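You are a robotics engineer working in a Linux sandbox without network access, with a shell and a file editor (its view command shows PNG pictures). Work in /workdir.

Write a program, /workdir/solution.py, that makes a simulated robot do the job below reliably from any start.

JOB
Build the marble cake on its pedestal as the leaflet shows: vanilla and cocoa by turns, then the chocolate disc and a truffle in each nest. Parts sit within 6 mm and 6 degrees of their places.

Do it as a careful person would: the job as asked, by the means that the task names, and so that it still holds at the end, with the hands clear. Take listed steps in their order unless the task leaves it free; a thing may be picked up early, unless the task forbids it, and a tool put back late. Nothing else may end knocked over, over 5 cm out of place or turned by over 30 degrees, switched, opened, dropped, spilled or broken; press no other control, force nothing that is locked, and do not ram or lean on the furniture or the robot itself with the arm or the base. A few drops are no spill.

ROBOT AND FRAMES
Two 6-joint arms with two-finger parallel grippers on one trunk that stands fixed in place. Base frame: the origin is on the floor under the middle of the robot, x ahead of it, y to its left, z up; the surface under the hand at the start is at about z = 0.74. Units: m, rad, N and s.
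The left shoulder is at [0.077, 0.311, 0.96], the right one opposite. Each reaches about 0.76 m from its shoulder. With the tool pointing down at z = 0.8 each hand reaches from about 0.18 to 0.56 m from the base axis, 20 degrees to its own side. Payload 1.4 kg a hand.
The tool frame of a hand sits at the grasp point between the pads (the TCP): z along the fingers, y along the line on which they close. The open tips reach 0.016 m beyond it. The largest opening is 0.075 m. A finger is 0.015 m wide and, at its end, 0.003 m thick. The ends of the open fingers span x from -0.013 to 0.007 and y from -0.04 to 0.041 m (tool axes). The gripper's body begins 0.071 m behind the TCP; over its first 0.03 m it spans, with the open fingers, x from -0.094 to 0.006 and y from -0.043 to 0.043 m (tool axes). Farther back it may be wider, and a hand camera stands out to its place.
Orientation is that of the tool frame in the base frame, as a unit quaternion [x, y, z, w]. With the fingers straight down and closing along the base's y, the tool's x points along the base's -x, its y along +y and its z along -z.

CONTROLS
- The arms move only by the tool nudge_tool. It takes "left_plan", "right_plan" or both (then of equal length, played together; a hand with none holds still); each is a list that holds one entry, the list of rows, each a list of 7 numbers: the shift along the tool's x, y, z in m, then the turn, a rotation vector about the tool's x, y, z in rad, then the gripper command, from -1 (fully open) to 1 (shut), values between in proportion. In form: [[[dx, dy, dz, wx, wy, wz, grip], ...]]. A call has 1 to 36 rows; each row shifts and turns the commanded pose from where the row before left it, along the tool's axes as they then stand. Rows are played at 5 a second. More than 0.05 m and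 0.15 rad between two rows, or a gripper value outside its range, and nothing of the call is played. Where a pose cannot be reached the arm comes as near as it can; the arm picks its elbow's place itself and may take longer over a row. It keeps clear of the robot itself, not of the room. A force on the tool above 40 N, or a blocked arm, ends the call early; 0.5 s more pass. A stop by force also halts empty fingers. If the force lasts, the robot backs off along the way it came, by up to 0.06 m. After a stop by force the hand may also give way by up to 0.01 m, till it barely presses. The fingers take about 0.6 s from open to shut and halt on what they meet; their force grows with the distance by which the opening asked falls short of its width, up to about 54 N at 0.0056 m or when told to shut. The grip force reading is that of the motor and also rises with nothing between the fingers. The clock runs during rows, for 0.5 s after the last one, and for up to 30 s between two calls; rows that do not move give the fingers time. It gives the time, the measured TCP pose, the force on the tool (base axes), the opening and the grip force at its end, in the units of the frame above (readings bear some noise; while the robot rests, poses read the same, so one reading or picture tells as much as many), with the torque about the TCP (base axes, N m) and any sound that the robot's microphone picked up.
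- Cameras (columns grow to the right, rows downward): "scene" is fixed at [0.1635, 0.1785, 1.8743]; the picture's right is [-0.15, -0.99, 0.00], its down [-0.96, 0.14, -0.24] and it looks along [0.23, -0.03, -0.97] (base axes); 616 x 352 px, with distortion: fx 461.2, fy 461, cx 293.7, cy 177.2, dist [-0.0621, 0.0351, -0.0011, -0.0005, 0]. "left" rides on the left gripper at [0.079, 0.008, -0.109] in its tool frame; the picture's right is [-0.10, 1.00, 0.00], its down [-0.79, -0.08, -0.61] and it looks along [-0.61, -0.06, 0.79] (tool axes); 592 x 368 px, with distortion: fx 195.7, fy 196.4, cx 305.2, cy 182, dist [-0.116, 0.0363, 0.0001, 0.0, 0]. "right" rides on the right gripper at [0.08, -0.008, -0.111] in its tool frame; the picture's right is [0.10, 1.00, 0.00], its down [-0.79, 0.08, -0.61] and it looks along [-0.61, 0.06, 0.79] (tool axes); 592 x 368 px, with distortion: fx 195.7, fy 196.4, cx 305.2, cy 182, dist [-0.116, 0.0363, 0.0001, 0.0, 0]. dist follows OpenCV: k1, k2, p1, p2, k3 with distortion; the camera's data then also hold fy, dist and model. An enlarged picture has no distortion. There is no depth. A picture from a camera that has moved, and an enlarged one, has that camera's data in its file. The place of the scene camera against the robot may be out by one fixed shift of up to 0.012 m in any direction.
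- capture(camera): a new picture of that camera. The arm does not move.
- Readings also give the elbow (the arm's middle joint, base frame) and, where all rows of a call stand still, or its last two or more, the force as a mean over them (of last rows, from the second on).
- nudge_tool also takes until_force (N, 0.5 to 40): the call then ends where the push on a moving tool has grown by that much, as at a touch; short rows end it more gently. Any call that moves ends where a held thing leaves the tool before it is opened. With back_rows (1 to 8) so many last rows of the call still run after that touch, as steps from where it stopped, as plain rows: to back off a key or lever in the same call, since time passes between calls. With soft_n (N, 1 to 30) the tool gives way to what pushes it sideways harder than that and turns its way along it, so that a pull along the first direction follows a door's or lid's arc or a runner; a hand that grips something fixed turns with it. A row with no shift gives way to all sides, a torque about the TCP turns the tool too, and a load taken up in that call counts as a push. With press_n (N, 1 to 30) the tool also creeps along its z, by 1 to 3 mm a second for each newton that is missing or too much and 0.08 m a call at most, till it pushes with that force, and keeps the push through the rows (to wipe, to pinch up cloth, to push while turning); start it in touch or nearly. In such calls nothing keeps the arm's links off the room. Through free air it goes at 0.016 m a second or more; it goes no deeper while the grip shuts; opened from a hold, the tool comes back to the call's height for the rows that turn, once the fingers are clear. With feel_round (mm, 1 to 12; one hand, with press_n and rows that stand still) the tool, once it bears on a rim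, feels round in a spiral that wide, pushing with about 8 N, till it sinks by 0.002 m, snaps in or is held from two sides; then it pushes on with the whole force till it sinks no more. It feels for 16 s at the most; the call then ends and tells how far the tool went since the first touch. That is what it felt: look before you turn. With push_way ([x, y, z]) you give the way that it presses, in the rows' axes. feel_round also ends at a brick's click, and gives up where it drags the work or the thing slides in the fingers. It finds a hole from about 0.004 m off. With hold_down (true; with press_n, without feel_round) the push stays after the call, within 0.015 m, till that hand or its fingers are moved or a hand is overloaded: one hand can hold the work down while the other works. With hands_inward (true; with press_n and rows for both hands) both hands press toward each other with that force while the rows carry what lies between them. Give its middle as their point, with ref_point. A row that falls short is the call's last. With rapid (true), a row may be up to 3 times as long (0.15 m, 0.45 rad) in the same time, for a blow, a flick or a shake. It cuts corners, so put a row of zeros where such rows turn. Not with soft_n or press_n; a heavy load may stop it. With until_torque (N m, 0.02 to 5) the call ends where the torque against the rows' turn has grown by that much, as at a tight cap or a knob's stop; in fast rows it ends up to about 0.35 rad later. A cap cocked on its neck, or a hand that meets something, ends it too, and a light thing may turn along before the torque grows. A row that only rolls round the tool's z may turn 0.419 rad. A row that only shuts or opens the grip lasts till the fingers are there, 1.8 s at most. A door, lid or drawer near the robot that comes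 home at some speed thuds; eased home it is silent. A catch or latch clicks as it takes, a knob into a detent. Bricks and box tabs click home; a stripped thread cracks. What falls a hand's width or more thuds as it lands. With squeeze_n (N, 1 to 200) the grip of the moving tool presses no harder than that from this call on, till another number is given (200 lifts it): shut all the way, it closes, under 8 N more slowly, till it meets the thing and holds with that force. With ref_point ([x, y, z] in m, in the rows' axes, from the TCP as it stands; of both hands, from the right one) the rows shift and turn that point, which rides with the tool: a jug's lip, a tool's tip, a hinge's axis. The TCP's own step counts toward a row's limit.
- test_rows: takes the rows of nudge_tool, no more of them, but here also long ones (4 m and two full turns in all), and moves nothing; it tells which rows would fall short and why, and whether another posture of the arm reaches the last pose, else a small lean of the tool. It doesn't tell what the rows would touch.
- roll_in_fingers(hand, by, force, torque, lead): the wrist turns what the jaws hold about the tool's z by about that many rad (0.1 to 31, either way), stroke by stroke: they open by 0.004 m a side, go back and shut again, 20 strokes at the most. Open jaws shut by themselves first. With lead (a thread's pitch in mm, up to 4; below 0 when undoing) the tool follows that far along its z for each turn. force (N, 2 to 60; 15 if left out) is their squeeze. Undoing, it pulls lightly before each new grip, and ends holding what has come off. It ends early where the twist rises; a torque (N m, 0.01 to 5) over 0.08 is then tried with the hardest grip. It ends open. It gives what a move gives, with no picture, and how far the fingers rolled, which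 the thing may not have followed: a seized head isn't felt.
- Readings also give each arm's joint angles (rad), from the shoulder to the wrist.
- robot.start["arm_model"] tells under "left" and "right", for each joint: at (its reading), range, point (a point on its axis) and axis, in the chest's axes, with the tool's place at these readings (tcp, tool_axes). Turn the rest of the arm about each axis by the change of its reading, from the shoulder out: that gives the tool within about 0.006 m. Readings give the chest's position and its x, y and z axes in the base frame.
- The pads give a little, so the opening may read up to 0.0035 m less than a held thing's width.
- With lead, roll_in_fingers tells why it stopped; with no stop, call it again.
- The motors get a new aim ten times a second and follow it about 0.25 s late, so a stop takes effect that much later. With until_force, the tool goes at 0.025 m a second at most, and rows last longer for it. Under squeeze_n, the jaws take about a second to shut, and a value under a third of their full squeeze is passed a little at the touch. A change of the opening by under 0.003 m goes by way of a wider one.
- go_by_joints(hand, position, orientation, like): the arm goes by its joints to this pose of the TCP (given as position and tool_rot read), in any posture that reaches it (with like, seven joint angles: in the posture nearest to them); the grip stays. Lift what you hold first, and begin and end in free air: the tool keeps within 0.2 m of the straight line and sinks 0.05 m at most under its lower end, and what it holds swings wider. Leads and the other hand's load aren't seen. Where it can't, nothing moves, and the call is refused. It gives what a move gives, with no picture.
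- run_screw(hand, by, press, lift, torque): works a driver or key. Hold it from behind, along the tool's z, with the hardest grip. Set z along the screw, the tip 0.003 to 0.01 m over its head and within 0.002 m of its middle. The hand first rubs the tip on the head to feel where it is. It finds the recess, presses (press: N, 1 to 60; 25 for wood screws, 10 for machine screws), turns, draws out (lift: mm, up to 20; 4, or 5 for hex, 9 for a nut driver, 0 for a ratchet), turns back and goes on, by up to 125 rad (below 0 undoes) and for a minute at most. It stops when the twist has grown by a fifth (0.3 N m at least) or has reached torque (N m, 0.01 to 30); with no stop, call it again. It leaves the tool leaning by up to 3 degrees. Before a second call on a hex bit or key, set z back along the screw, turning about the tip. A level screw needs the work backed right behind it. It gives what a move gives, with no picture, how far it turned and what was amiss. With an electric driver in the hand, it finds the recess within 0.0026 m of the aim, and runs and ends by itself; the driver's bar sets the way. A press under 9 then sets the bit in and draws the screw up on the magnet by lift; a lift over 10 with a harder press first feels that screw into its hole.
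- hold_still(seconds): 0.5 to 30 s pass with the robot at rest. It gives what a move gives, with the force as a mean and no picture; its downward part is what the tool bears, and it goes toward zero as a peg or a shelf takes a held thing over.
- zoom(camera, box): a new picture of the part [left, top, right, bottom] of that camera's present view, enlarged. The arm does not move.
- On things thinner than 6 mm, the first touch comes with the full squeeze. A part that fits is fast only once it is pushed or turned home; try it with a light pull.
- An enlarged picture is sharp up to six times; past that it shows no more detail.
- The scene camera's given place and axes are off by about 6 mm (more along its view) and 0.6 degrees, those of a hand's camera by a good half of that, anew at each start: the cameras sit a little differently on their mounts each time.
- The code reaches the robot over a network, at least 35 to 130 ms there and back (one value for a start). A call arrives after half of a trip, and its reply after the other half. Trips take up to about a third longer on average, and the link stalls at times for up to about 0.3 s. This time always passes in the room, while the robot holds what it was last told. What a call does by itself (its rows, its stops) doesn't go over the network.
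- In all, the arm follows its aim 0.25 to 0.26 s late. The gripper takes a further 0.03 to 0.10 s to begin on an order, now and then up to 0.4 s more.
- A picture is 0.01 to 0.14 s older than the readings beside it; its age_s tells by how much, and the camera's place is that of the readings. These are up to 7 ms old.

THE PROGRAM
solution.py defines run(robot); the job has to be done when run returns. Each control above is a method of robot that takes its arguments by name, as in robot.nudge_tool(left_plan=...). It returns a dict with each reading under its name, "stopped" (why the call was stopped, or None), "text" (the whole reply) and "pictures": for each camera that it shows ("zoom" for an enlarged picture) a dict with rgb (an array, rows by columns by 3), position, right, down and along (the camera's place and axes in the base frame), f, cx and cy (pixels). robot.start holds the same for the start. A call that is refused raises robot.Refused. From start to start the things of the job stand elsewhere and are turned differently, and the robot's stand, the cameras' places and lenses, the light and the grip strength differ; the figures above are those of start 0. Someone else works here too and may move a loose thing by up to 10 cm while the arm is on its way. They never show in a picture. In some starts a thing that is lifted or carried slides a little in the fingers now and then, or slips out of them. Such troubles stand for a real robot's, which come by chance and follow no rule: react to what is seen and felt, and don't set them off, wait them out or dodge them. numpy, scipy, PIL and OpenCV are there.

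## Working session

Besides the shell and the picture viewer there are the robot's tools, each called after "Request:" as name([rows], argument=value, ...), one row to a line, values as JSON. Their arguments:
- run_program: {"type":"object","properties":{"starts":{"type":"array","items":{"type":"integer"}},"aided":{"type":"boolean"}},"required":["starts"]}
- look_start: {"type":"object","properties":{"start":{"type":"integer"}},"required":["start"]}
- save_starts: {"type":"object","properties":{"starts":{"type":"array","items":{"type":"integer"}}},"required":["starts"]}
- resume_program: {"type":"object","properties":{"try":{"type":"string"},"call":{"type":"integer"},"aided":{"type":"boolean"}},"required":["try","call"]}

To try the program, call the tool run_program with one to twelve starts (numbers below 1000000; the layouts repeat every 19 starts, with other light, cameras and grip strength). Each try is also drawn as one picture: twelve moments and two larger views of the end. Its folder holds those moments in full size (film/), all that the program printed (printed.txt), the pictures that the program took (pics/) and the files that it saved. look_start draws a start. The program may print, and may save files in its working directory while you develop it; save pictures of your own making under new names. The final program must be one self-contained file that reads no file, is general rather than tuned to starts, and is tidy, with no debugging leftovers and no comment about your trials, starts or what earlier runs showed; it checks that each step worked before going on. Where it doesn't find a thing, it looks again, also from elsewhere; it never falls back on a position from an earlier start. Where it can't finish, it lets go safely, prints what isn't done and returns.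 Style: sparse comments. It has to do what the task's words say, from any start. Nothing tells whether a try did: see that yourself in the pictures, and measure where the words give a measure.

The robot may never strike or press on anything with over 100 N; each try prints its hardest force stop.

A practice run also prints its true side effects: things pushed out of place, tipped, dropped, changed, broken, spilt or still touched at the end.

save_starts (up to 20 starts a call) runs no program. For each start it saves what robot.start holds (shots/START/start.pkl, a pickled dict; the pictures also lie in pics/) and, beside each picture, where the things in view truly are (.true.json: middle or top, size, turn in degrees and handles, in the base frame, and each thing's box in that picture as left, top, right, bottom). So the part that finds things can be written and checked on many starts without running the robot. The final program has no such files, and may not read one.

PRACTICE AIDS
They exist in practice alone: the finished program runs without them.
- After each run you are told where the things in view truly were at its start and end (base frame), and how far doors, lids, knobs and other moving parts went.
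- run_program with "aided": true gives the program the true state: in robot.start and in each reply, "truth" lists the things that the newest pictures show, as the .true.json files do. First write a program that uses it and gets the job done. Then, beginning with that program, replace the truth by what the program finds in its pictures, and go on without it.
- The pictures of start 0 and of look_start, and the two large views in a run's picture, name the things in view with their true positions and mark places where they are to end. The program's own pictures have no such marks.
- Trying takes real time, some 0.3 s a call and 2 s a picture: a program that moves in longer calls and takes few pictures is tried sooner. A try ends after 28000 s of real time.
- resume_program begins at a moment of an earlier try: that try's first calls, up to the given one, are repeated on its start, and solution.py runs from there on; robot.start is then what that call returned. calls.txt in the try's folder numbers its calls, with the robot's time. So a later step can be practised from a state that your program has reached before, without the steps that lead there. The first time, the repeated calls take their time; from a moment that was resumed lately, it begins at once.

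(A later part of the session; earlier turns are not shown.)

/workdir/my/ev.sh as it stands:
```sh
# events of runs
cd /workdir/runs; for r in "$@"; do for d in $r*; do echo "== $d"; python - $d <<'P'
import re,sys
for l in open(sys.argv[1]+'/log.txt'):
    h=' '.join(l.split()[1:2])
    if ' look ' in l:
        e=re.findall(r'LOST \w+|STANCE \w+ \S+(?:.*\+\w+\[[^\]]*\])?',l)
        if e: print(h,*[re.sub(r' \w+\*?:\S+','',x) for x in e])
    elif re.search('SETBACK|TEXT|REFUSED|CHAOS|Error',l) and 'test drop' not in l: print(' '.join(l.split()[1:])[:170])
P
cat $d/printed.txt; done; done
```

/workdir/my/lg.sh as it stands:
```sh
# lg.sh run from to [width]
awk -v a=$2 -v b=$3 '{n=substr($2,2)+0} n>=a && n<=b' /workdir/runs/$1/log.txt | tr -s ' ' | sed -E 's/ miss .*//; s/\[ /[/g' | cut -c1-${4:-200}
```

Request:
run_program(starts=[57,60,62,64,65,67,68,69,70,72,73,75], aided=true)

```text
start 57: the program ran to its end; ended at 608 s after 453 calls; force stops 0; side effects: none; picture: runs/012_start57/film.png
truly, at the start (base frame, m): cake pedestal middle [0.411, 0.264, 0.76], turned -86.0 degrees; large vanilla ring middle [0.326, 0.619, 0.758], turned -88.0 degrees; small cocoa ring middle [0.309, 0.075, 0.758], turned -90.0 degrees; vanilla core middle [0.426, -0.028, 0.758], turned -90.0 degrees; large cocoa ring middle [0.332, 0.463, 0.758], turned -88.0 degrees; small vanilla ring middle [0.325, -0.112, 0.758], turned -21.0 degrees; cocoa core middle [0.505, -0.257, 0.754], turned 73.0 degrees; large vanilla ring middle [0.482, 0.624, 0.758], turned -88.0 degrees; small cocoa ring middle [0.429, 0.075, 0.758], turned -90.0 degrees; vanilla core middle [0.391, -0.219, 0.754], turned -15.0 degrees; marbled chocolate disc middle [0.488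, 0.468, 0.761], turned -88.0 degrees; pink truffle middle [0.515, 0.08, 0.755], turned -76.0 degrees; pink truffle middle [0.522, 0.042, 0.755], turned -90.0 degrees; pink truffle middle [0.522, -0.013, 0.755], turned -90.0 degrees; pink truffle middle [0.497, -0.067, 0.755], turned 140.0 degrees; pink truffle middle [0.503, -0.148, 0.755], turned 176.0 degrees
truly, at the end (base frame, m): cake pedestal middle [0.411, 0.264, 0.76], turned -86.0 degrees; large vanilla ring middle [0.411, 0.264, 0.794], turned 180.0 degrees; small cocoa ring middle [0.41, 0.265, 0.794], turned -44.0 degrees; vanilla core middle [0.411, 0.264, 0.794], turned -59.0 degrees; large cocoa ring middle [0.411, 0.266, 0.822], turned -134.0 degrees; small vanilla ring middle [0.41, 0.265, 0.822], turned 23.0 degrees; cocoa core middle [0.412, 0.265, 0.822], turned 165.0 degrees; large vanilla ring middle [0.411, 0.265, 0.85], turned -147.0 degrees; small cocoa ring middle [0.411, 0.264, 0.85], turned -58.0 degrees; vanilla core middle [0.411, 0.265, 0.85], turned 59.0 degrees; marbled chocolate disc middle [0.41, 0.264, 0.881], turned -91.0 degrees; pink truffle middle [0.425, 0.307, 0.881], turned -16.0 degrees; pink truffle middle [0.374, 0.292, 0.881], turned -75.0 degrees; pink truffle middle [0.457, 0.263, 0.881], turned -14.0 degrees; pink truffle middle [0.371, 0.238, 0.881], turned 167.0 degrees; pink truffle middle [0.424, 0.221, 0.881], turned -143.0 degrees

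start 60: the program ran to its end; ended at 643 s after 465 calls; force stops 0; side effects: none; picture: runs/012_start60/film.png
truly, at the start (base frame, m): cake pedestal middle [0.364, 0.204, 0.76], turned -90.0 degrees; large vanilla ring middle [0.27, 0.587, 0.758], turned -95.0 degrees; small cocoa ring middle [0.259, 0.025, 0.758], turned -90.0 degrees; vanilla core middle [0.289, -0.258, 0.754], turned 8.0 degrees; large cocoa ring middle [0.257, 0.432, 0.758], turned -95.0 degrees; small vanilla ring middle [0.259, -0.095, 0.758], turned -90.0 degrees; cocoa core middle [0.414, -0.111, 0.758], turned -94.0 degrees; large vanilla ring middle [0.426, 0.574, 0.758], turned -95.0 degrees; small cocoa ring middle [0.379, 0.025, 0.758], turned -90.0 degrees; vanilla core middle [0.297, -0.181, 0.758], turned 64.0 degrees; marbled chocolate disc middle [0.412, 0.418, 0.761], turned -95.0 degrees; pink truffle middle [0.472, 0.047, 0.755], turned -90.0 degrees; pink truffle middle [0.472, -0.008, 0.755], turned -90.0 degrees; pink truffle middle [0.472, -0.063, 0.755], turned -90.0 degrees; pink truffle middle [0.472, -0.118, 0.755], turned -90.0 degrees; pink truffle middle [0.472, -0.173, 0.755], turned -90.0 degrees
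truly, at the end (base frame, m): cake pedestal middle [0.364, 0.204, 0.76], turned -90.0 degrees; large vanilla ring middle [0.362, 0.205, 0.794], turned 157.0 degrees; small cocoa ring middle [0.364, 0.205, 0.794], turned -45.0 degrees; vanilla core middle [0.364, 0.203, 0.85], turned 35.0 degrees; large cocoa ring middle [0.363, 0.203, 0.822], turned -170.0 degrees; small vanilla ring middle [0.364, 0.204, 0.822], turned -43.0 degrees; cocoa core middle [0.365, 0.204, 0.822], turned -33.0 degrees; large vanilla ring middle [0.364, 0.204, 0.85], turned -156.0 degrees; small cocoa ring middle [0.364, 0.204, 0.85], turned -74.0 degrees; vanilla core middle [0.363, 0.205, 0.794], turned 138.0 degrees; marbled chocolate disc middle [0.364, 0.204, 0.881], turned -162.0 degrees; pink truffle middle [0.377, 0.248, 0.881], turned -92.0 degrees; pink truffle middle [0.327, 0.231, 0.881], turned -76.0 degrees; pink truffle middle [0.41, 0.204, 0.881], turned -45.0 degrees; pink truffle middle [0.326, 0.177, 0.881], turned -61.0 degrees; pink truffle middle [0.377, 0.161, 0.881], turned -45.0 degrees

start 62: the program ran to its end; ended at 663 s after 477 calls; force stops 0; side effects: none; picture: runs/012_start62/film.png
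truly, at the start (base frame, m): cake pedestal middle [0.311, 0.151, 0.76], turned 167.0 degrees; large vanilla ring middle [0.264, 0.516, 0.758], turned -88.0 degrees; small cocoa ring middle [0.259, -0.025, 0.758], turned -90.0 degrees; vanilla core middle [0.41, -0.125, 0.758], turned 139.0 degrees; large cocoa ring middle [0.27, 0.36, 0.758], turned -88.0 degrees; small vanilla ring middle [0.259, -0.145, 0.758], turned -90.0 degrees; cocoa core middle [0.424, -0.333, 0.754], turned -47.0 degrees; large vanilla ring middle [0.42, 0.522, 0.758], turned -88.0 degrees; small cocoa ring middle [0.379, -0.025, 0.758], turned -90.0 degrees; vanilla core middle [0.338, -0.336, 0.754], turned -173.0 degrees; marbled chocolate disc middle [0.426, 0.366, 0.761], turned -88.0 degrees; pink truffle middle [0.472, -0.003, 0.755], turned -90.0 degrees; pink truffle middle [0.492, -0.046, 0.755], turned 89.0 degrees; pink truffle middle [0.472, -0.113, 0.755], turned -90.0 degrees; pink truffle middle [0.472, -0.168, 0.755], turned -90.0 degrees; pink truffle middle [0.447, -0.23, 0.755], turned -150.0 degrees
truly, at the end (base frame, m): cake pedestal middle [0.311, 0.151, 0.76], turned 167.0 degrees; large vanilla ring middle [0.311, 0.151, 0.794], turned -180.0 degrees; small cocoa ring middle [0.311, 0.151, 0.794], turned -57.0 degrees; vanilla core middle [0.311, 0.151, 0.794], turned -147.0 degrees; large cocoa ring middle [0.311, 0.151, 0.822], turned -179.0 degrees; small vanilla ring middle [0.311, 0.151, 0.822], turned -57.0 degrees; cocoa core middle [0.31, 0.151, 0.822], turned 59.0 degrees; large vanilla ring middle [0.311, 0.151, 0.85], turned -148.0 degrees; small cocoa ring middle [0.312, 0.152, 0.85], turned -75.0 degrees; vanilla core middle [0.311, 0.153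, 0.85], turned -143.0 degrees; marbled chocolate disc middle [0.311, 0.152, 0.881], turned -163.0 degrees; pink truffle middle [0.326, 0.196, 0.881], turned -76.0 degrees; pink truffle middle [0.275, 0.179, 0.881], turned 42.0 degrees; pink truffle middle [0.356, 0.151, 0.881], turned -88.0 degrees; pink truffle middle [0.273, 0.126, 0.881], turned -92.0 degrees; pink truffle middle [0.324, 0.108, 0.881], turned 178.0 degrees

start 64: the program ran to its end; ended at 746 s after 557 calls; force stops 0; side effects: none; picture: runs/012_start64/film.png
truly, at the start (base frame, m): cake pedestal middle [0.434, 0.155, 0.76], turned -90.0 degrees; large vanilla ring middle [0.329, 0.514, 0.758], turned -88.0 degrees; small cocoa ring middle [0.309, -0.025, 0.758], turned -90.0 degrees; vanilla core middle [0.41, -0.12, 0.758], turned -26.0 degrees; large cocoa ring middle [0.335, 0.358, 0.758], turned -88.0 degrees; small vanilla ring middle [0.314, -0.163, 0.758], turned 5.0 degrees; cocoa core middle [0.344, -0.352, 0.754], turned -109.0 degrees; large vanilla ring middle [0.485, 0.52, 0.758], turned -88.0 degrees; small cocoa ring middle [0.429, -0.025, 0.758], turned -90.0 degrees; vanilla core middle [0.523, -0.306, 0.754], turned -74.0 degrees; marbled chocolate disc middle [0.491, 0.365, 0.761], turned -88.0 degrees; pink truffle middle [0.522, -0.003, 0.755], turned -90.0 degrees; pink truffle middle [0.54, -0.071, 0.755], turned -162.0 degrees; pink truffle middle [0.522, -0.113, 0.755], turned -90.0 degrees; pink truffle middle [0.522, -0.168, 0.755], turned -90.0 degrees; pink truffle middle [0.509, -0.237, 0.755], turned 136.0 degrees
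truly, at the end (base frame, m): cake pedestal middle [0.434, 0.155, 0.76], turned -90.0 degrees; large vanilla ring middle [0.433, 0.154, 0.794], turned -149.0 degrees; small cocoa ring middle [0.433, 0.155, 0.794], turned -61.0 degrees; vanilla core middle [0.434, 0.156, 0.794], turned 51.0 degrees; large cocoa ring middle [0.434, 0.156, 0.822], turned -133.0 degrees; small vanilla ring middle [0.435, 0.155, 0.822], turned 36.0 degrees; cocoa core middle [0.435, 0.156, 0.822], turned -18.0 degrees; large vanilla ring middle [0.434, 0.154, 0.85], turned -145.0 degrees; small cocoa ring middle [0.434, 0.155, 0.85], turned -74.0 degrees; vanilla core middle [0.435, 0.155, 0.85], turned 2.0 degrees; marbled chocolate disc middle [0.436, 0.155, 0.881], turned -89.0 degrees; pink truffle middle [0.449, 0.199, 0.881], turned -44.0 degrees; pink truffle middle [0.398, 0.182, 0.881], turned -119.0 degrees; pink truffle middle [0.482, 0.157, 0.881], turned -30.0 degrees; pink truffle middle [0.399, 0.129, 0.881], turned -46.0 degrees; pink truffle middle [0.45, 0.112, 0.881], turned 136.0 degrees

start 65: the program ran to its end; ended at 686 s after 503 calls; force stops 0; side effects: none; picture: runs/012_start65/film.png
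truly, at the start (base frame, m): cake pedestal middle [0.361, 0.169, 0.76], turned -89.0 degrees; large vanilla ring middle [0.281, 0.536, 0.758], turned -93.0 degrees; small cocoa ring middle [0.259, -0.025, 0.758], turned -90.0 degrees; vanilla core middle [0.405, -0.135, 0.758], turned -86.0 degrees; large cocoa ring middle [0.273, 0.381, 0.758], turned -93.0 degrees; small vanilla ring middle [0.259, -0.145, 0.758], turned -90.0 degrees; cocoa core middle [0.255, -0.231, 0.758], turned -88.0 degrees; large vanilla ring middle [0.437, 0.528, 0.758], turned -93.0 degrees; small cocoa ring middle [0.379, -0.025, 0.758], turned -90.0 degrees; vanilla core middle [0.441, -0.307, 0.754], turned -39.0 degrees; marbled chocolate disc middle [0.429, 0.372, 0.761], turned -93.0 degrees; pink truffle middle [0.45, -0.009, 0.755], turned 17.0 degrees; pink truffle middle [0.472, -0.058, 0.755], turned -90.0 degrees; pink truffle middle [0.472, -0.113, 0.755], turned -90.0 degrees; pink truffle middle [0.472, -0.168, 0.755], turned -90.0 degrees; pink truffle middle [0.472, -0.223, 0.755], turned -90.0 degrees
truly, at the end (base frame, m): cake pedestal middle [0.361, 0.169, 0.76], turned -89.0 degrees; large vanilla ring middle [0.359, 0.169, 0.794], turned -168.0 degrees; small cocoa ring middle [0.359, 0.17, 0.794], turned -44.0 degrees; vanilla core middle [0.36, 0.169, 0.794], turned 5.0 degrees; large cocoa ring middle [0.36, 0.169, 0.822], turned -152.0 degrees; small vanilla ring middle [0.359, 0.17, 0.822], turned -44.0 degrees; large vanilla ring middle [0.36, 0.169, 0.85], turned -154.0 degrees; small cocoa ring middle [0.36, 0.17, 0.85], turned -72.0 degrees; vanilla core middle [0.36, 0.17, 0.85], turned 36.0 degrees; marbled chocolate disc middle [0.36, 0.169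, 0.881], turned -161.0 degrees; pink truffle middle [0.374, 0.215, 0.881], turned 31.0 degrees; pink truffle middle [0.321, 0.196, 0.881], turned -60.0 degrees; pink truffle middle [0.406, 0.172, 0.881], turned -30.0 degrees; pink truffle middle [0.323, 0.142, 0.881], turned -47.0 degrees; pink truffle middle [0.375, 0.125, 0.881], turned -30.0 degrees; large ring tray middle [0.355, 0.454, 0.745], turned -93.0 degrees

start 67: the program ran to its end; ended at 783 s after 576 calls; force stops 0; side effects: none; picture: runs/012_start67/film.png
truly, at the start (base frame, m): cake pedestal middle [0.466, 0.217, 0.76], turned -95.0 degrees; large vanilla ring middle [0.388, 0.561, 0.758], turned -90.0 degrees; small cocoa ring middle [0.359, 0.025, 0.758], turned -90.0 degrees; vanilla core middle [0.354, -0.176, 0.758], turned 7.0 degrees; large cocoa ring middle [0.388, 0.405, 0.758], turned -90.0 degrees; small vanilla ring middle [0.359, -0.095, 0.758], turned -90.0 degrees; cocoa core middle [0.469, -0.251, 0.754], turned -168.0 degrees; large vanilla ring middle [0.544, 0.561, 0.758], turned -90.0 degrees; small cocoa ring middle [0.461, 0.04, 0.758], turned -176.0 degrees; vanilla core middle [0.467, -0.146, 0.758], turned 3.0 degrees; marbled chocolate disc middle [0.544, 0.405, 0.761], turned -90.0 degrees; pink truffle middle [0.568, -0.019, 0.755], turned -2.0 degrees; pink truffle middle [0.572, -0.063, 0.755], turned -90.0 degrees; pink truffle middle [0.572, -0.118, 0.755], turned -90.0 degrees; pink truffle middle [0.569, -0.197, 0.755], turned -7.0 degrees; small ring tray middle [0.454, -0.063, 0.745], turned -90.0 degrees
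truly, at the end (base frame, m): cake pedestal middle [0.466, 0.217, 0.76], turned -95.0 degrees; large vanilla ring middle [0.467, 0.218, 0.794], turned -136.0 degrees; small cocoa ring middle [0.467, 0.218, 0.794], turned -63.0 degrees; vanilla core middle [0.466, 0.219, 0.794], turned 41.0 degrees; large cocoa ring middle [0.466, 0.218, 0.822], turned -122.0 degrees; small vanilla ring middle [0.467, 0.217, 0.822], turned -75.0 degrees; cocoa core middle [0.467, 0.217, 0.822], turned -91.0 degrees; large vanilla ring middle [0.466, 0.22, 0.85], turned -151.0 degrees; small cocoa ring middle [0.466, 0.219, 0.85], turned -147.0 degrees; vanilla core middle [0.467, 0.218, 0.85], turned 84.0 degrees; marbled chocolate disc middle [0.465, 0.217, 0.881], turned -90.0 degrees; pink truffle middle [0.48, 0.261, 0.881], turned -28.0 degrees; pink truffle middle [0.428, 0.245, 0.881], turned -2.0 degrees; pink truffle middle [0.512, 0.217, 0.881], turned -14.0 degrees; pink truffle middle [0.428, 0.19, 0.881], turned -47.0 degrees; pink truffle middle [0.48, 0.174, 0.881], turned 24.0 degrees

start 68: the program ran to its end; ended at 680 s after 476 calls; force stops 0; side effects: none; picture: runs/012_start68/film.png
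truly, at the start (base frame, m): cake pedestal middle [0.418, 0.262, 0.76], turned -96.0 degrees; large vanilla ring middle [0.311, 0.621, 0.758], turned -85.0 degrees; small cocoa ring middle [0.309, 0.075, 0.758], turned -90.0 degrees; vanilla core middle [0.463, -0.076, 0.758], turned 114.0 degrees; large cocoa ring middle [0.324, 0.466, 0.758], turned -85.0 degrees; small vanilla ring middle [0.347, -0.25, 0.754], turned 80.0 degrees; cocoa core middle [0.489, -0.202, 0.754], turned 124.0 degrees; large vanilla ring middle [0.467, 0.634, 0.758], turned -85.0 degrees; small cocoa ring middle [0.429, 0.075, 0.758], turned -90.0 degrees; vanilla core middle [0.336, -0.026, 0.758], turned 57.0 degrees; marbled chocolate disc middle [0.479, 0.479, 0.761], turned -85.0 degrees; pink truffle middle [0.522, 0.097, 0.755], turned -90.0 degrees; pink truffle middle [0.522, 0.042, 0.755], turned -90.0 degrees; pink truffle middle [0.522, -0.013, 0.755], turned -90.0 degrees; pink truffle middle [0.522, -0.068, 0.755], turned -90.0 degrees; pink truffle middle [0.522, -0.123, 0.755], turned -90.0 degrees
truly, at the end (base frame, m): cake pedestal middle [0.418, 0.262, 0.76], turned -96.0 degrees; large vanilla ring middle [0.418, 0.262, 0.794], turned 169.0 degrees; small cocoa ring middle [0.417, 0.261, 0.794], turned -45.0 degrees; vanilla core middle [0.417, 0.263, 0.85], turned 174.0 degrees; large cocoa ring middle [0.418, 0.26, 0.822], turned -162.0 degrees; small vanilla ring middle [0.417, 0.262, 0.822], turned 171.0 degrees; cocoa core middle [0.417, 0.262, 0.822], turned -162.0 degrees; large vanilla ring middle [0.417, 0.261, 0.85], turned -117.0 degrees; small cocoa ring middle [0.417, 0.261, 0.85], turned -48.0 degrees; vanilla core middle [0.418, 0.262, 0.794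], turned 86.0 degrees; marbled chocolate disc middle [0.417, 0.263, 0.881], turned -89.0 degrees; pink truffle middle [0.43, 0.307, 0.881], turned -75.0 degrees; pink truffle middle [0.38, 0.289, 0.881], turned -91.0 degrees; pink truffle middle [0.462, 0.263, 0.881], turned -32.0 degrees; pink truffle middle [0.38, 0.236, 0.881], turned -60.0 degrees; pink truffle middle [0.432, 0.22, 0.881], turned -46.0 degrees

start 69: the program ran to its end; ended at 651 s after 473 calls; force stops 0; side effects: none; picture: runs/012_start69/film.png
truly, at the start (base frame, m): cake pedestal middle [0.434, 0.255, 0.76], turned -90.0 degrees; large vanilla ring middle [0.326, 0.608, 0.758], turned -90.0 degrees; small cocoa ring middle [0.309, 0.075, 0.758], turned -90.0 degrees; vanilla core middle [0.497, -0.205, 0.754], turned 26.0 degrees; large cocoa ring middle [0.326, 0.452, 0.758], turned -90.0 degrees; small vanilla ring middle [0.309, -0.045, 0.758], turned -90.0 degrees; cocoa core middle [0.419, -0.066, 0.758], turned -65.0 degrees; large vanilla ring middle [0.482, 0.608, 0.758], turned -90.0 degrees; small cocoa ring middle [0.424, 0.046, 0.758], turned 64.0 degrees; vanilla core middle [0.398, -0.198, 0.754], turned 0.0 degrees; marbled chocolate disc middle [0.482, 0.452, 0.761], turned -90.0 degrees; pink truffle middle [0.522, 0.097, 0.755], turned -90.0 degrees; pink truffle middle [0.522, 0.042, 0.755], turned -90.0 degrees; pink truffle middle [0.522, -0.013, 0.755], turned -90.0 degrees; pink truffle middle [0.522, -0.068, 0.755], turned -90.0 degrees; pink truffle middle [0.526, -0.145, 0.755], turned -160.0 degrees
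truly, at the end (base frame, m): cake pedestal middle [0.434, 0.255, 0.76], turned -90.0 degrees; large vanilla ring middle [0.434, 0.254, 0.794], turned -119.0 degrees; small cocoa ring middle [0.434, 0.255, 0.794], turned -60.0 degrees; vanilla core middle [0.433, 0.254, 0.85], turned 100.0 degrees; large cocoa ring middle [0.435, 0.256, 0.822], turned -135.0 degrees; small vanilla ring middle [0.434, 0.256, 0.822], turned -43.0 degrees; cocoa core middle [0.434, 0.257, 0.822], turned -34.0 degrees; large vanilla ring middle [0.434, 0.256, 0.85], turned -150.0 degrees; small cocoa ring middle [0.434, 0.254, 0.85], turned 95.0 degrees; vanilla core middle [0.435, 0.254, 0.794], turned 76.0 degrees; marbled chocolate disc middle [0.434, 0.255, 0.881], turned -90.0 degrees; pink truffle middle [0.448, 0.299, 0.881], turned -75.0 degrees; pink truffle middle [0.397, 0.281, 0.881], turned -62.0 degrees; pink truffle middle [0.479, 0.253, 0.881], turned -44.0 degrees; pink truffle middle [0.396, 0.228, 0.881], turned -60.0 degrees; pink truffle middle [0.449, 0.211, 0.881], turned -112.0 degrees

start 70: the program ran to its end; ended at 693 s after 511 calls; force stops 0; side effects: none; picture: runs/012_start70/film.png
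truly, at the start (base frame, m): cake pedestal middle [0.419, 0.273, 0.76], turned -92.0 degrees; large vanilla ring middle [0.325, 0.628, 0.758], turned -94.0 degrees; small cocoa ring middle [0.309, 0.075, 0.758], turned -90.0 degrees; vanilla core middle [0.454, -0.037, 0.758], turned -104.0 degrees; large cocoa ring middle [0.313, 0.473, 0.758], turned -94.0 degrees; small vanilla ring middle [0.309, -0.045, 0.758], turned -90.0 degrees; cocoa core middle [0.401, -0.118, 0.758], turned -75.0 degrees; large vanilla ring middle [0.48, 0.616, 0.758], turned -94.0 degrees; small cocoa ring middle [0.429, 0.075, 0.758], turned -90.0 degrees; vanilla core middle [0.455, -0.274, 0.754], turned -58.0 degrees; marbled chocolate disc middle [0.468, 0.461, 0.761], turned -94.0 degrees; pink truffle middle [0.513, 0.081, 0.755], turned 170.0 degrees; pink truffle middle [0.509, 0.03, 0.755], turned -111.0 degrees; pink truffle middle [0.527, -0.022, 0.755], turned 8.0 degrees; pink truffle middle [0.51, -0.07, 0.755], turned -164.0 degrees; pink truffle middle [0.518, -0.138, 0.755], turned 145.0 degrees
truly, at the end (base frame, m): cake pedestal middle [0.419, 0.273, 0.76], turned -92.0 degrees; large vanilla ring middle [0.418, 0.272, 0.794], turned 177.0 degrees; small cocoa ring middle [0.418, 0.272, 0.794], turned -45.0 degrees; vanilla core middle [0.418, 0.273, 0.794], turned -75.0 degrees; large cocoa ring middle [0.419, 0.27, 0.822], turned -140.0 degrees; small vanilla ring middle [0.418, 0.272, 0.822], turned -30.0 degrees; cocoa core middle [0.418, 0.273, 0.822], turned -32.0 degrees; large vanilla ring middle [0.418, 0.273, 0.85], turned -156.0 degrees; small cocoa ring middle [0.419, 0.273, 0.85], turned -55.0 degrees; vanilla core middle [0.42, 0.272, 0.85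], turned 31.0 degrees; marbled chocolate disc middle [0.42, 0.272, 0.881], turned -88.0 degrees; pink truffle middle [0.433, 0.317, 0.881], turned -175.0 degrees; pink truffle middle [0.383, 0.297, 0.881], turned -94.0 degrees; pink truffle middle [0.465, 0.274, 0.881], turned 101.0 degrees; pink truffle middle [0.383, 0.244, 0.881], turned -134.0 degrees; pink truffle middle [0.435, 0.229, 0.881], turned 114.0 degrees

start 72: the program ran to its end; ended at 732 s after 545 calls; force stops 0; side effects: none; picture: runs/012_start72/film.png
truly, at the start (base frame, m): cake pedestal middle [0.484, 0.205, 0.76], turned -90.0 degrees; large vanilla ring middle [0.385, 0.566, 0.758], turned -90.0 degrees; small cocoa ring middle [0.359, 0.025, 0.758], turned -90.0 degrees; vanilla core middle [0.314, 0.183, 0.754], turned -23.0 degrees; large cocoa ring middle [0.384, 0.41, 0.758], turned -90.0 degrees; small vanilla ring middle [0.454, -0.284, 0.754], turned -98.0 degrees; cocoa core middle [0.51, -0.079, 0.758], turned -136.0 degrees; large vanilla ring middle [0.541, 0.565, 0.758], turned -90.0 degrees; small cocoa ring middle [0.479, 0.025, 0.758], turned -90.0 degrees; vanilla core middle [0.367, -0.184, 0.758], turned -135.0 degrees; marbled chocolate disc middle [0.54, 0.409, 0.761], turned -90.0 degrees; pink truffle middle [0.572, 0.047, 0.755], turned -90.0 degrees; pink truffle middle [0.572, -0.008, 0.755], turned -90.0 degrees; pink truffle middle [0.585, -0.051, 0.755], turned -99.0 degrees; pink truffle middle [0.58, -0.127, 0.755], turned 134.0 degrees; pink truffle middle [0.572, -0.173, 0.755], turned -90.0 degrees
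truly, at the end (base frame, m): cake pedestal middle [0.484, 0.205, 0.76], turned -90.0 degrees; large vanilla ring middle [0.483, 0.206, 0.794], turned -126.0 degrees; small cocoa ring middle [0.484, 0.205, 0.794], turned -61.0 degrees; vanilla core middle [0.485, 0.206, 0.794], turned 7.0 degrees; large cocoa ring middle [0.484, 0.207, 0.822], turned -122.0 degrees; small vanilla ring middle [0.484, 0.207, 0.822], turned -35.0 degrees; large vanilla ring middle [0.484, 0.205, 0.85], turned -91.0 degrees; small cocoa ring middle [0.483, 0.205, 0.85], turned -27.0 degrees; vanilla core middle [0.483, 0.205, 0.85], turned -74.0 degrees; marbled chocolate disc middle [0.483, 0.205, 0.881], turned -89.0 degrees; pink truffle middle [0.498, 0.249, 0.881], turned -73.0 degrees; pink truffle middle [0.446, 0.231, 0.881], turned -76.0 degrees; pink truffle middle [0.53, 0.206, 0.881], turned -14.0 degrees; pink truffle middle [0.447, 0.178, 0.881], turned 150.0 degrees; pink truffle middle [0.498, 0.161, 0.881], turned -45.0 degrees; large ring tray middle [0.463, 0.488, 0.745], turned -90.0 degrees

start 73: the program ran to its end; ended at 721 s after 518 calls; force stops 0; side effects: none; picture: runs/012_start73/film.png
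truly, at the start (base frame, m): cake pedestal middle [0.434, 0.205, 0.76], turned -90.0 degrees; large vanilla ring middle [0.326, 0.558, 0.758], turned -90.0 degrees; small cocoa ring middle [0.309, 0.025, 0.758], turned -90.0 degrees; vanilla core middle [0.465, -0.292, 0.754], turned 144.0 degrees; large cocoa ring middle [0.326, 0.402, 0.758], turned -90.0 degrees; small vanilla ring middle [0.309, -0.095, 0.758], turned -90.0 degrees; cocoa core middle [0.458, -0.186, 0.758], turned 46.0 degrees; large vanilla ring middle [0.482, 0.558, 0.758], turned -90.0 degrees; small cocoa ring middle [0.429, 0.025, 0.758], turned -90.0 degrees; vanilla core middle [0.372, -0.324, 0.754], turned -84.0 degrees; marbled chocolate disc middle [0.482, 0.402, 0.761], turned -90.0 degrees; pink truffle middle [0.515, 0.039, 0.755], turned -31.0 degrees; pink truffle middle [0.522, -0.008, 0.755], turned -90.0 degrees; pink truffle middle [0.522, -0.063, 0.755], turned -90.0 degrees; pink truffle middle [0.522, -0.118, 0.755], turned -90.0 degrees; pink truffle middle [0.522, -0.173, 0.755], turned -90.0 degrees
truly, at the end (base frame, m): cake pedestal middle [0.434, 0.205, 0.76], turned -90.0 degrees; large vanilla ring middle [0.433, 0.204, 0.794], turned -149.0 degrees; small cocoa ring middle [0.434, 0.204, 0.794], turned -61.0 degrees; vanilla core middle [0.433, 0.205, 0.85], turned -142.0 degrees; large cocoa ring middle [0.434, 0.206, 0.822], turned -107.0 degrees; small vanilla ring middle [0.434, 0.206, 0.822], turned -48.0 degrees; cocoa core middle [0.434, 0.206, 0.822], turned 107.0 degrees; large vanilla ring middle [0.433, 0.204, 0.85], turned -134.0 degrees; small cocoa ring middle [0.432, 0.204, 0.85], turned -69.0 degrees; vanilla core middle [0.434, 0.205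, 0.794], turned 6.0 degrees; marbled chocolate disc middle [0.433, 0.205, 0.881], turned -90.0 degrees; pink truffle middle [0.446, 0.249, 0.881], turned -30.0 degrees; pink truffle middle [0.395, 0.231, 0.881], turned -31.0 degrees; pink truffle middle [0.479, 0.205, 0.881], turned -45.0 degrees; pink truffle middle [0.396, 0.179, 0.881], turned -61.0 degrees; pink truffle middle [0.447, 0.161, 0.881], turned -44.0 degrees

start 75: the program ran to its end; ended at 644 s after 472 calls; force stops 0; side effects: none; picture: runs/012_start75/film.png
truly, at the start (base frame, m): cake pedestal middle [0.434, 0.255, 0.76], turned -90.0 degrees; large vanilla ring middle [0.328, 0.636, 0.758], turned -95.0 degrees; small cocoa ring middle [0.309, 0.075, 0.758], turned -90.0 degrees; vanilla core middle [0.423, -0.054, 0.758], turned -177.0 degrees; large cocoa ring middle [0.314, 0.481, 0.758], turned -95.0 degrees; small vanilla ring middle [0.309, -0.045, 0.758], turned -90.0 degrees; cocoa core middle [0.518, -0.201, 0.754], turned -179.0 degrees; large vanilla ring middle [0.483, 0.622, 0.758], turned -95.0 degrees; small cocoa ring middle [0.429, 0.075, 0.758], turned -90.0 degrees; vanilla core middle [0.402, -0.245, 0.754], turned 147.0 degrees; marbled chocolate disc middle [0.469, 0.467, 0.761], turned -95.0 degrees; pink truffle middle [0.522, 0.097, 0.755], turned -90.0 degrees; pink truffle middle [0.522, 0.042, 0.755], turned -90.0 degrees; pink truffle middle [0.522, -0.013, 0.755], turned -90.0 degrees; pink truffle middle [0.522, -0.068, 0.755], turned -90.0 degrees; pink truffle middle [0.522, -0.123, 0.755], turned -90.0 degrees
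truly, at the end (base frame, m): cake pedestal middle [0.434, 0.255, 0.76], turned -90.0 degrees; large vanilla ring middle [0.433, 0.254, 0.794], turned -141.0 degrees; small cocoa ring middle [0.434, 0.254, 0.794], turned -45.0 degrees; vanilla core middle [0.434, 0.255, 0.794], turned -149.0 degrees; large cocoa ring middle [0.433, 0.254, 0.822], turned -140.0 degrees; small vanilla ring middle [0.433, 0.255, 0.822], turned -43.0 degrees; cocoa core middle [0.433, 0.255, 0.822], turned -102.0 degrees; large vanilla ring middle [0.434, 0.255, 0.85], turned -111.0 degrees; small cocoa ring middle [0.433, 0.256, 0.85], turned -76.0 degrees; vanilla core middle [0.434, 0.256, 0.85], turned -123.0 degrees; marbled chocolate disc middle [0.434, 0.255, 0.881], turned -90.0 degrees; pink truffle middle [0.448, 0.3, 0.881], turned -74.0 degrees; pink truffle middle [0.397, 0.282, 0.881], turned -60.0 degrees; pink truffle middle [0.48, 0.255, 0.881], turned 1.0 degrees; pink truffle middle [0.397, 0.228, 0.881], turned -63.0 degrees; pink truffle middle [0.449, 0.211, 0.881], turned -42.0 degrees
```

```bash
cd /workdir && sh my/ev.sh 012; timeout 550 python my/push.py 012
```

```text
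== 012_start57
== 012_start60
== 012_start62
== 012_start64
#91 STANCE cv8 -1.00>0.00
#93 STANCE cv8 0.00>0.00
== 012_start65
== 012_start67
== 012_start68
#217 STANCE sc7 -1.00>0.00
== 012_start69
== 012_start70
#196 TEXT stopped in row 5 (left hand): the held thing left the tool; the commanded pose is now the measured one ['stopped in row 5 (left hand): the held thing left the t
#196 SETBACK the left arm stopped: stopped in row 5 (left hand): the held thing left the tool; the commanded pose is now the measured one
#201 STANCE sc7 -1.00>0.00 +sc7[419.6  75.  743.1]
#349 SETBACK the fingers did not get round the truffle (pink)
== 012_start72
#244 STANCE sc7 -1.00>0.00
== 012_start73
== 012_start75multiprocessing.pool.RemoteTraceback: 
"""
Traceback (most recent call last):
  File "/workdir/my/push.py", line 12, in one
    n=int(m[1]); W,arm,box,pic,t0=load(run,n-3); t1=load(run,n)[4]; W.map_ground=lambda v:None; W.look(arm,box)
                                  ~~~~^^^^^^^^^
  File "/workdir/my/show.py", line 8, in load
    w,side,wide,pic,truth=pickle.load(open(f'/workdir/runs/{run}/look/{int(n):03d}.pkl','rb')); W=pickle.loads(w)
                                      ~~~~^^^^^^^^^^^^^^^^^^^^^^^^^^^^^^^^^^^^^^^^^^^^^^^^^^^
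FileNotFoundError: [Errno 2] No such file or directory: '/workdir/runs/012_start67/look/064.pkl'
"""

The above exception was the direct cause of the following exception:

Traceback (most recent call last):
  File "/workdir/my/push.py", line 24, in <module>
    R=sum(Pool(2).map(one,runs),[]); print(len(R),'sink std',np.std([r[4] for r in R],0),'dz',np.mean([r[6] for r in R]),np.std([r[6] for r in R]))
          ~~~~~~~~~~~^^^^^^^^^^
FileNotFoundError: [Errno 2] No such file or directory: '/workdir/runs/012_start67/look/064.pkl'
```

View /workdir/runs/012_start67/film.png

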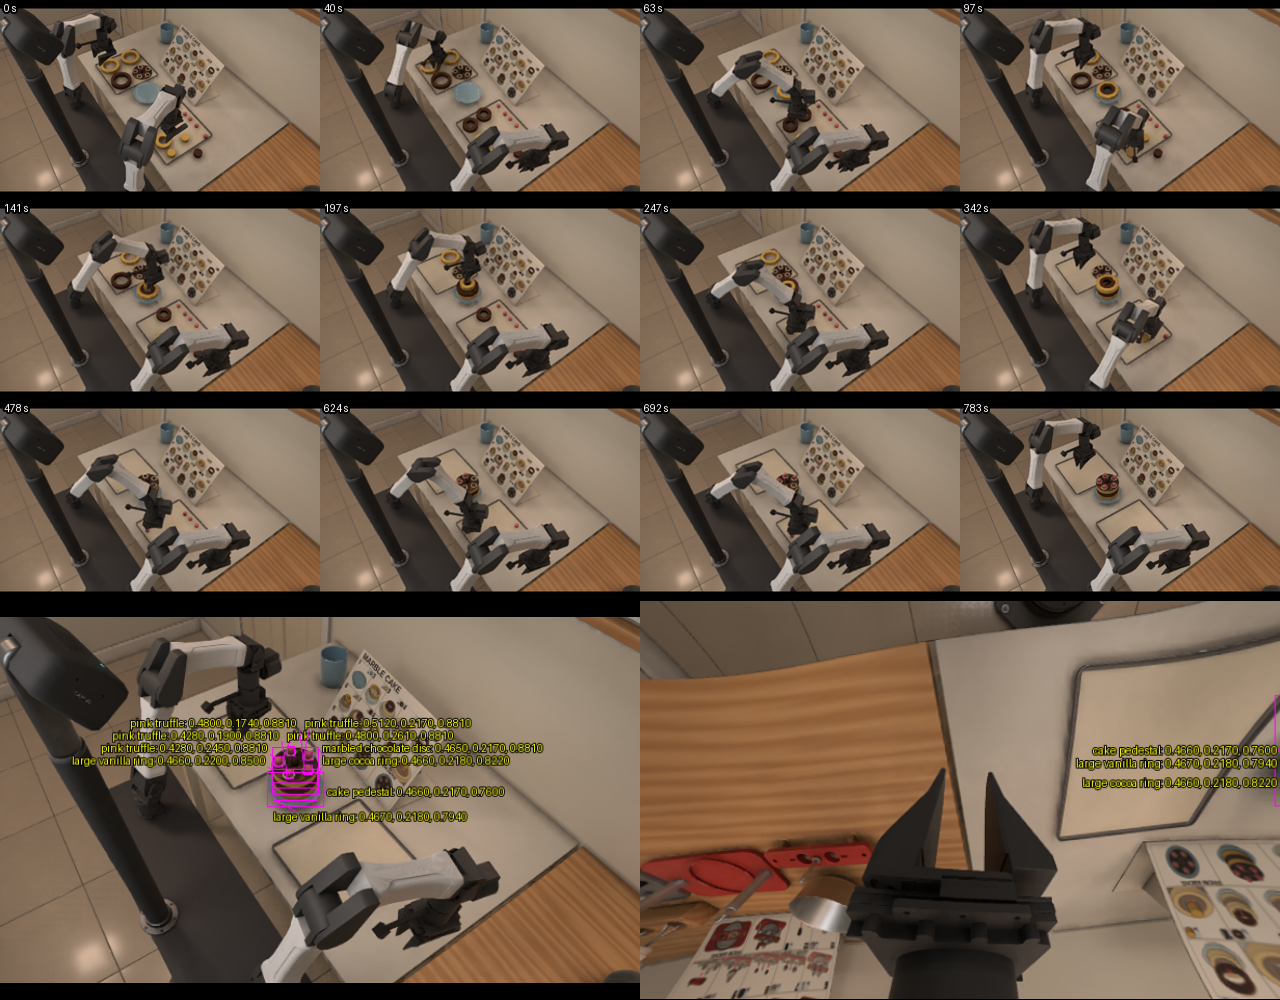

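```bash
cd /workdir && sed -i "s|load(run,n-3)|load(run,max(k for k in range(n-8,n) if os.path.exists(f'/workdir/runs/{run}/look/{k:03d}.pkl')))|" my/push.py && timeout 550 python my/push.py 012; sh my/lg.sh 012_start70 186 206 200; echo; sh my/lg.sh 012_start70 334 366 220
```

```text
72 sink std [0.4 0.6 0.6] dz -0.014909428815126604 0.612327443959036
 247.9 #186 look l W 0.1s [-0.1 -0.2 -0. -0.4 -0. -0.2] P0:1.00/1.00/78 D1:.99/.99/275 Lv2:.94/.94/145 Lc3:.87/.87/38 Lv4:1.00/1.00/41 sv6:.88/.88/67 sc7:1.00/1.00/48 cc9:.82/.82/40 t11:1.00/1.00/37 t
 247.9 #186 PLACED Lv2 (array([-0.6, 0.2, 0.1]), 1)
 247.9 #186 STEP 7 1
 247.9 #186 grasp l sc7 1.69 0.1 0.6s
 247.9 #186 PICK left sc7 [424.1 73.5 743. ] 1
 247.9 #186 grasp l sc7 1.69 0.1 0.6s
 252.9 #187 travel l [403.1 47.7 809.5] err [1.2 -2.3 0.5 -10.1 -10.3 -2.1] q [-0.63, 0.79, 1.14, -2.07, -0.01, 0.05] open 0.0346
 252.9 #188 look l W 0.0s [0.3 0.4 -0.1 0.5 0.1 -0.6] sc7:1.00/1.00/138 t12:1.00/1.00/84 t14:1.00/1.00/39
 252.9 #188 grasp l sc7 1.7 0.1 0.6s
 255.5 #189 adj [0.8 -2.8 18. -11.4 -11.2 -3.7] -> [0.2 1.6 -1.2 4.9 -4.7 1.3] want [0. 35. 15. -34. 9. 0.]
 255.5 #190 look l W 0.0s [0. -0.3 0.2 -0.2 -0.4 -0.4] sc7:1.00/.99/124 t12:1.00/1.00/84
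 257.2 #191 adj [-0.5 0.7 11.3 4.2 -7.1 -1.6] -> [2.3 -1.1 2.3 1.6 -13. 4.7] want [0. 25. 4. -27. 0. 7.]
 258.2 #192 adj [2.3 -1.1 4.3 1.6 -13. 4.7] -> [1.4 0.7 1.7 2.3 -8.8 11.8] want [0. 6. 9. -7. 0. 9.]
 259.2 #193 adj [1.4 0.7 1.7 2.3 -8.8 11.8] -> [-0.2 -0.3 2.9 5. -1.9 3.4] want [0. 6. -4. 7. -10. -8.]
 260.3 #194 adj [-0.2 -0.3 2.9 5. -1.9 3.4] -> [-0. 1.6 0.6 4. -1.6 -2.4] want [0. 6. 4. -7. 0. -7.]
 262.5 #195 gap 0 0.0206 13.8
 264.8 #196 TEXT stopped in row 5 (left hand): the held thing left the tool; the commanded pose is now the measured one ['stopped in row 5 (left hand): the held thing left the tool; the commanded pose
 264.8 #196 SETBACK the left arm stopped: stopped in row 5 (left hand): the held thing left the tool; the commanded pose is now the measured one
 264.8 #196 STEP 7 2
 266.0 #197 gap 0 0.0002 18.3
 267.4 #198 gap 0.0092 0.0102 0.1
 270.7 #200 travel l [344.5 33.4 940. ] err [-0.3 0.4 2.5 -8.7 0.3 4.4] q [-0.75, 0.64, 0.87, -1.54, -0.02, -0.02] open 0.0102
 270.7 #201 look l W 0.3s [0.2 -0.2 0.2 -1.2 -1.5 -0.5] P0:.77/.77/35 Lv2:1.00/1.00/12 Lc3:1.00/1.00/21 Lv4:1.00/1.00/20 t11:1.00/.99/80 t12:1.00/1.00/80 t13:1.00/1.00/17 t14:1.00/1.00/80 t15:1.00/1.0
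 270.7 #201 grasp l sc7 1.69 0.1 0.7s
 270.7 #201 PICK left sc7 [419.6 75. 743.1] 0
 270.7 #201 grasp l sc7 1.69 0.1 0.6s
 274.6 #202 travel l [398.5 49.2 809.6] err [-1.3 2.8 -2. 5.9 5.5 3.2] q [-0.63, 0.78, 1.17, -2.07, -0.0, 0.06] open 0.0343
 274.6 #203 look l W 0.0s [-0.4 -0.2 -0.3 0.3 1.4 -0.2] sc7:1.00/1.00/132 t12:1.00/1.00/84 t14:1.00/1.00/17
 274.6 #203 grasp l sc7 1.69 0.1 0.6s
 276.9 #204 adj [-1.6 1.1 14.7 2.8 2.7 0.7] -> [0.5 0.3 1.1 1.4 1.7 4.4] want [0. 27. 13. -45. 0. 0.]
 276.9 #205 look l W 0.0s [0.1 -0.1 0.1 -0. -0.3 -0.2] sc7:1.00/1.00/126 t12:1.00/1.00/84
 278.6 #206 adj [0.5 -0.4 14.3 0. -1. 2.3] -> [1.8 0.7 1. -1.7 -2. 4.4] want [0. 24. 19. -42. 0. 0.]

 450.4 #334 look l W 0.1s [-0.4 -0.3 -0.1 -1.2 0.1 -0. ] P0:.92/.92/93 D1:.95/.95/209 Lv2:.90/.90/42 Lc3:.85/.85/41 Lv4:.96/.95/46 t11:.95/.95/66 t12:1.00/1.00/28
 450.4 #334 PLACED t11 (array([1.2, -1.3, 0.5]), 2)
 450.4 #334 STEP 12 1
 450.4 #334 grasp l t14 3.1 0.4 0.9s
 450.4 #334 grasp r t14 0.67 0.3 0.5s
 450.4 #334 PICK right t14 [521.2 -24.9 742.7] 1
 450.4 #334 grasp r t14 0.67 0.3 0.5s
 457.0 #335 travel r [518.3 -27.9 805.4] err [-7.7 3. -4.7 2.7 10.6 8.9] q [0.5, 1.05, 0.71, -2.1, 0.11, -0.27] open 0.035
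 457.0 #336 look r W 0.0s [-0.4 -0.9 -0.8 -2.2 1.4 0.6] t13:1.00/.99/80 t14:1.00/1.00/80 t15:1.00/1.00/42
 457.0 #336 grasp r t14 0.76 0.3 0.6s
 459.3 #337 adj [-8.2 2.5 11.5 -0.1 10.4 8.6] -> [-6.3 0.7 -3.4 -12.1 12.1 2.7] want [-9. 32. -15. -27. -7. 0.]
 460.8 #338 adj [-6.3 0.7 -3.4 -12.1 12.1 2.7] -> [-7.6 -1.1 -9.8 -9.9 15.8 2.6] want [-9. -6. 4. -21. 7. 0.]
 462.4 #339 adj [-7.6 -1.1 -9.8 -9.9 15.8 2.6] -> [-3.9 -2.5 -6.3 -16.6 -1.2 -2.9] want [0. -7. -24. 7. -14. 0.]
 463.9 #340 adj [-3.9 -2.5 -6.3 -16.6 -1.2 -2.9] -> [-3.4 -1.9 -3.8 -15.4 1.3 -10. ] want [0. -6. -14. 7. 0. -10.]
 463.9 #341 look r C 0.0s [0.2 -0.1 -0.3 -0.3 0.1 0.2] t13:1.00/1.00/80 t14:1.00/1.00/84
 465.9 #342 adj [-3.7 -1.2 16.1 -15.5 -0.2 -8.9] -> [0.5 0.3 0.6 -10.5 -12.5 1.1] want [0. 36. -4. -39. 0. 8.]
 466.9 #343 adj [0.5 0.3 2.6 -10.5 -12.5 1.1] -> [2.1 1.3 2.9 -7.3 -18.4 1.6] want [0. 10. -10. 7. 0. 0.]
 467.9 #344 adj [2.1 1.3 2.9 -7.3 -18.4 1.6] -> [-1.8 -0.7 -0.8 -15. -7.3 1.9] want [0. 6. -4. 11. 0. 0.]
 469.0 #345 adj [-1.8 -0.7 -0.8 -15. -7.3 1.9] -> [-2.3 -2.2 -3.6 -14. -3.6 -0.8] want [0. 0. 0. -8. 0. 0.]
 470.0 #346 adj [-2.3 -2.2 -3.6 -14. -3.6 -0.8] -> [-3. -1.6 -3.4 -14.6 -2.4 -10.4] want [0. 6. -26. 17. 0. -17.]
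 471.0 #347 adj [-3. -1.6 -3.4 -14.6 -2.4 -10.4] -> [-3.3 -1.3 -3.4 -14.4 -2.2 -11.3] want [0. 6. -25. 14. 0. 0.]
 472.0 #348 adj [-3.3 -1.3 -3.4 -14.4 -2.2 -11.3] -> [-3.1 -1.6 -3.5 -14.3 0. -9.5] want [0. 6. -25. 13. 0. 7.]
 473.0 #349 adj [-3.1 -1.6 -3.5 -14.3 0. -9.5] -> [-3.6 -0.8 -3.5 -14.6 -0.3 -7.9] want [0. 6. -23. 7. 0. 0.]
 473.0 #349 SETBACK the fingers did not get round the truffle (pink)
 473.0 #349 STEP 12 2
 475.0 #350 glide [-4.2 -3.7 -5.6 -6.3 12.8 0.4] open 0.035
 475.0 #350 grasp l t14 3.1 0.4 1.0s
 475.0 #350 grasp r t14 0.71 0.3 0.5s
 475.0 #350 PICK right t14 [521.3 -24.7 742.7] 1
 475.0 #350 grasp r t14 0.71 0.3 0.5s
 479.4 #351 travel r [517.3 -26. 805.4] err [-4.9 -4.2 -8.6 -9.5 20.1 2.1] q [0.51, 1.01, 0.8, -2.14, -0.07, -0.76] open 0.035
 479.4 #352 look r W 0.0s [-0.6 0.2 -0.1 2.2 1. 0.4] t13:1.00/1.00/80 t14:1.00/1.00/80 t15:1.00/1.00/84
 479.4 #352 grasp r t14 0.72 0.3 0.5s
 481.6 #353 adj [-5.7 -3.4 8.6 -9.2 20.4 -0. ] -> [-3.1 -1.5 -5. -5.5 18.1 -3.7] want [0. 22. -4. -37. 0. 0.]
 483.0 #354 adj [-3.1 -1.5 -5. -5.5 18.1 -3.7] -> [0.6 0.1 -3.7 0.4 5.5 1. ] want [0. -7. -4. -7. 0. 7.]
 484.0 #355 adj [0.6 0.1 -3.7 0.4 5.5 1. ] -> [-6.2 -3.2 -7.7 -6.6 27.1 -6. ] want [0. -10. 4. 7. 0. -7.]
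 485.7 #356 adj [-6.2 -3.2 -7.7 -6.6 27.1 -6. ] -> [-4.3 -1.8 -6.9 -5.6 18.6 -4.9] want [0. -8. -11. -8. 0. 8.]
 485.7 #357 look r C 0.0s [0. -0.2 -0.2 -0. -0.5 -0. ] t13:1.00/1.00/84 t14:1.00/1.00/84
 487.6 #358 adj [-4.3 -1.9 13.4 -7. 15.5 -2.1] -> [-3.2 -2.7 -4.1 -3.4 12.5 5.1] want [0. 24. 11. -54. 0. 7.]
 488.6 #359 adj [-3.2 -2.7 -2.1 -3.4 12.5 5.1] -> [-3.5 -1.6 -3.5 -4.5 6.8 12.9] want [0. 0. 0. -19. 7. 7.]
 490.0 #360 adj [-3.5 -1.6 -3.5 -4.5 6.8 12.9] -> [-3.7 -1.5 -3.7 -6.7 13.8 17.1] want [0. 6. -23. 7. 0. 7.]
 491.4 #361 adj [-3.7 -1.5 -3.7 -6.7 13.8 17.1] -> [0.5 -0.2 -1. 1.4 -3.5 21.2] want [0. -6. -4. -7. 0. 7.]
 493.6 #362 gap 0 0.02 13.4
 495.2 #363 glide [-2.9 -2.5 -4.5 -7.2 12.1 -1.1] open 0.02
 495.2 #364 look r C 0.0s [-0.2 0.3 -0.2 0.5 -0.3 -0.2] hold [-1.5 0.6 -0.6 -5. 2.5 8.8] H:.98/.96/45 t13:1.00/.98/80
 495.2 #364 PLACE right [320. 2. 743.]
 498.4 #365 travel r [319.3 -1.5 786. ] err [-3.3 1. -1.3 -2.3 8.2 0.1] q [0.8, 0.57, 1.67, -2.59, 0.11, -0.26] open 0.02
 498.4 #366 look r C 0.0s [0.1 -0. 0.3 -0.5 0. 0.2] hold [-0. 0.1 -0.1 -3. 1.4 3.2] H:1.00/1.00/45
```

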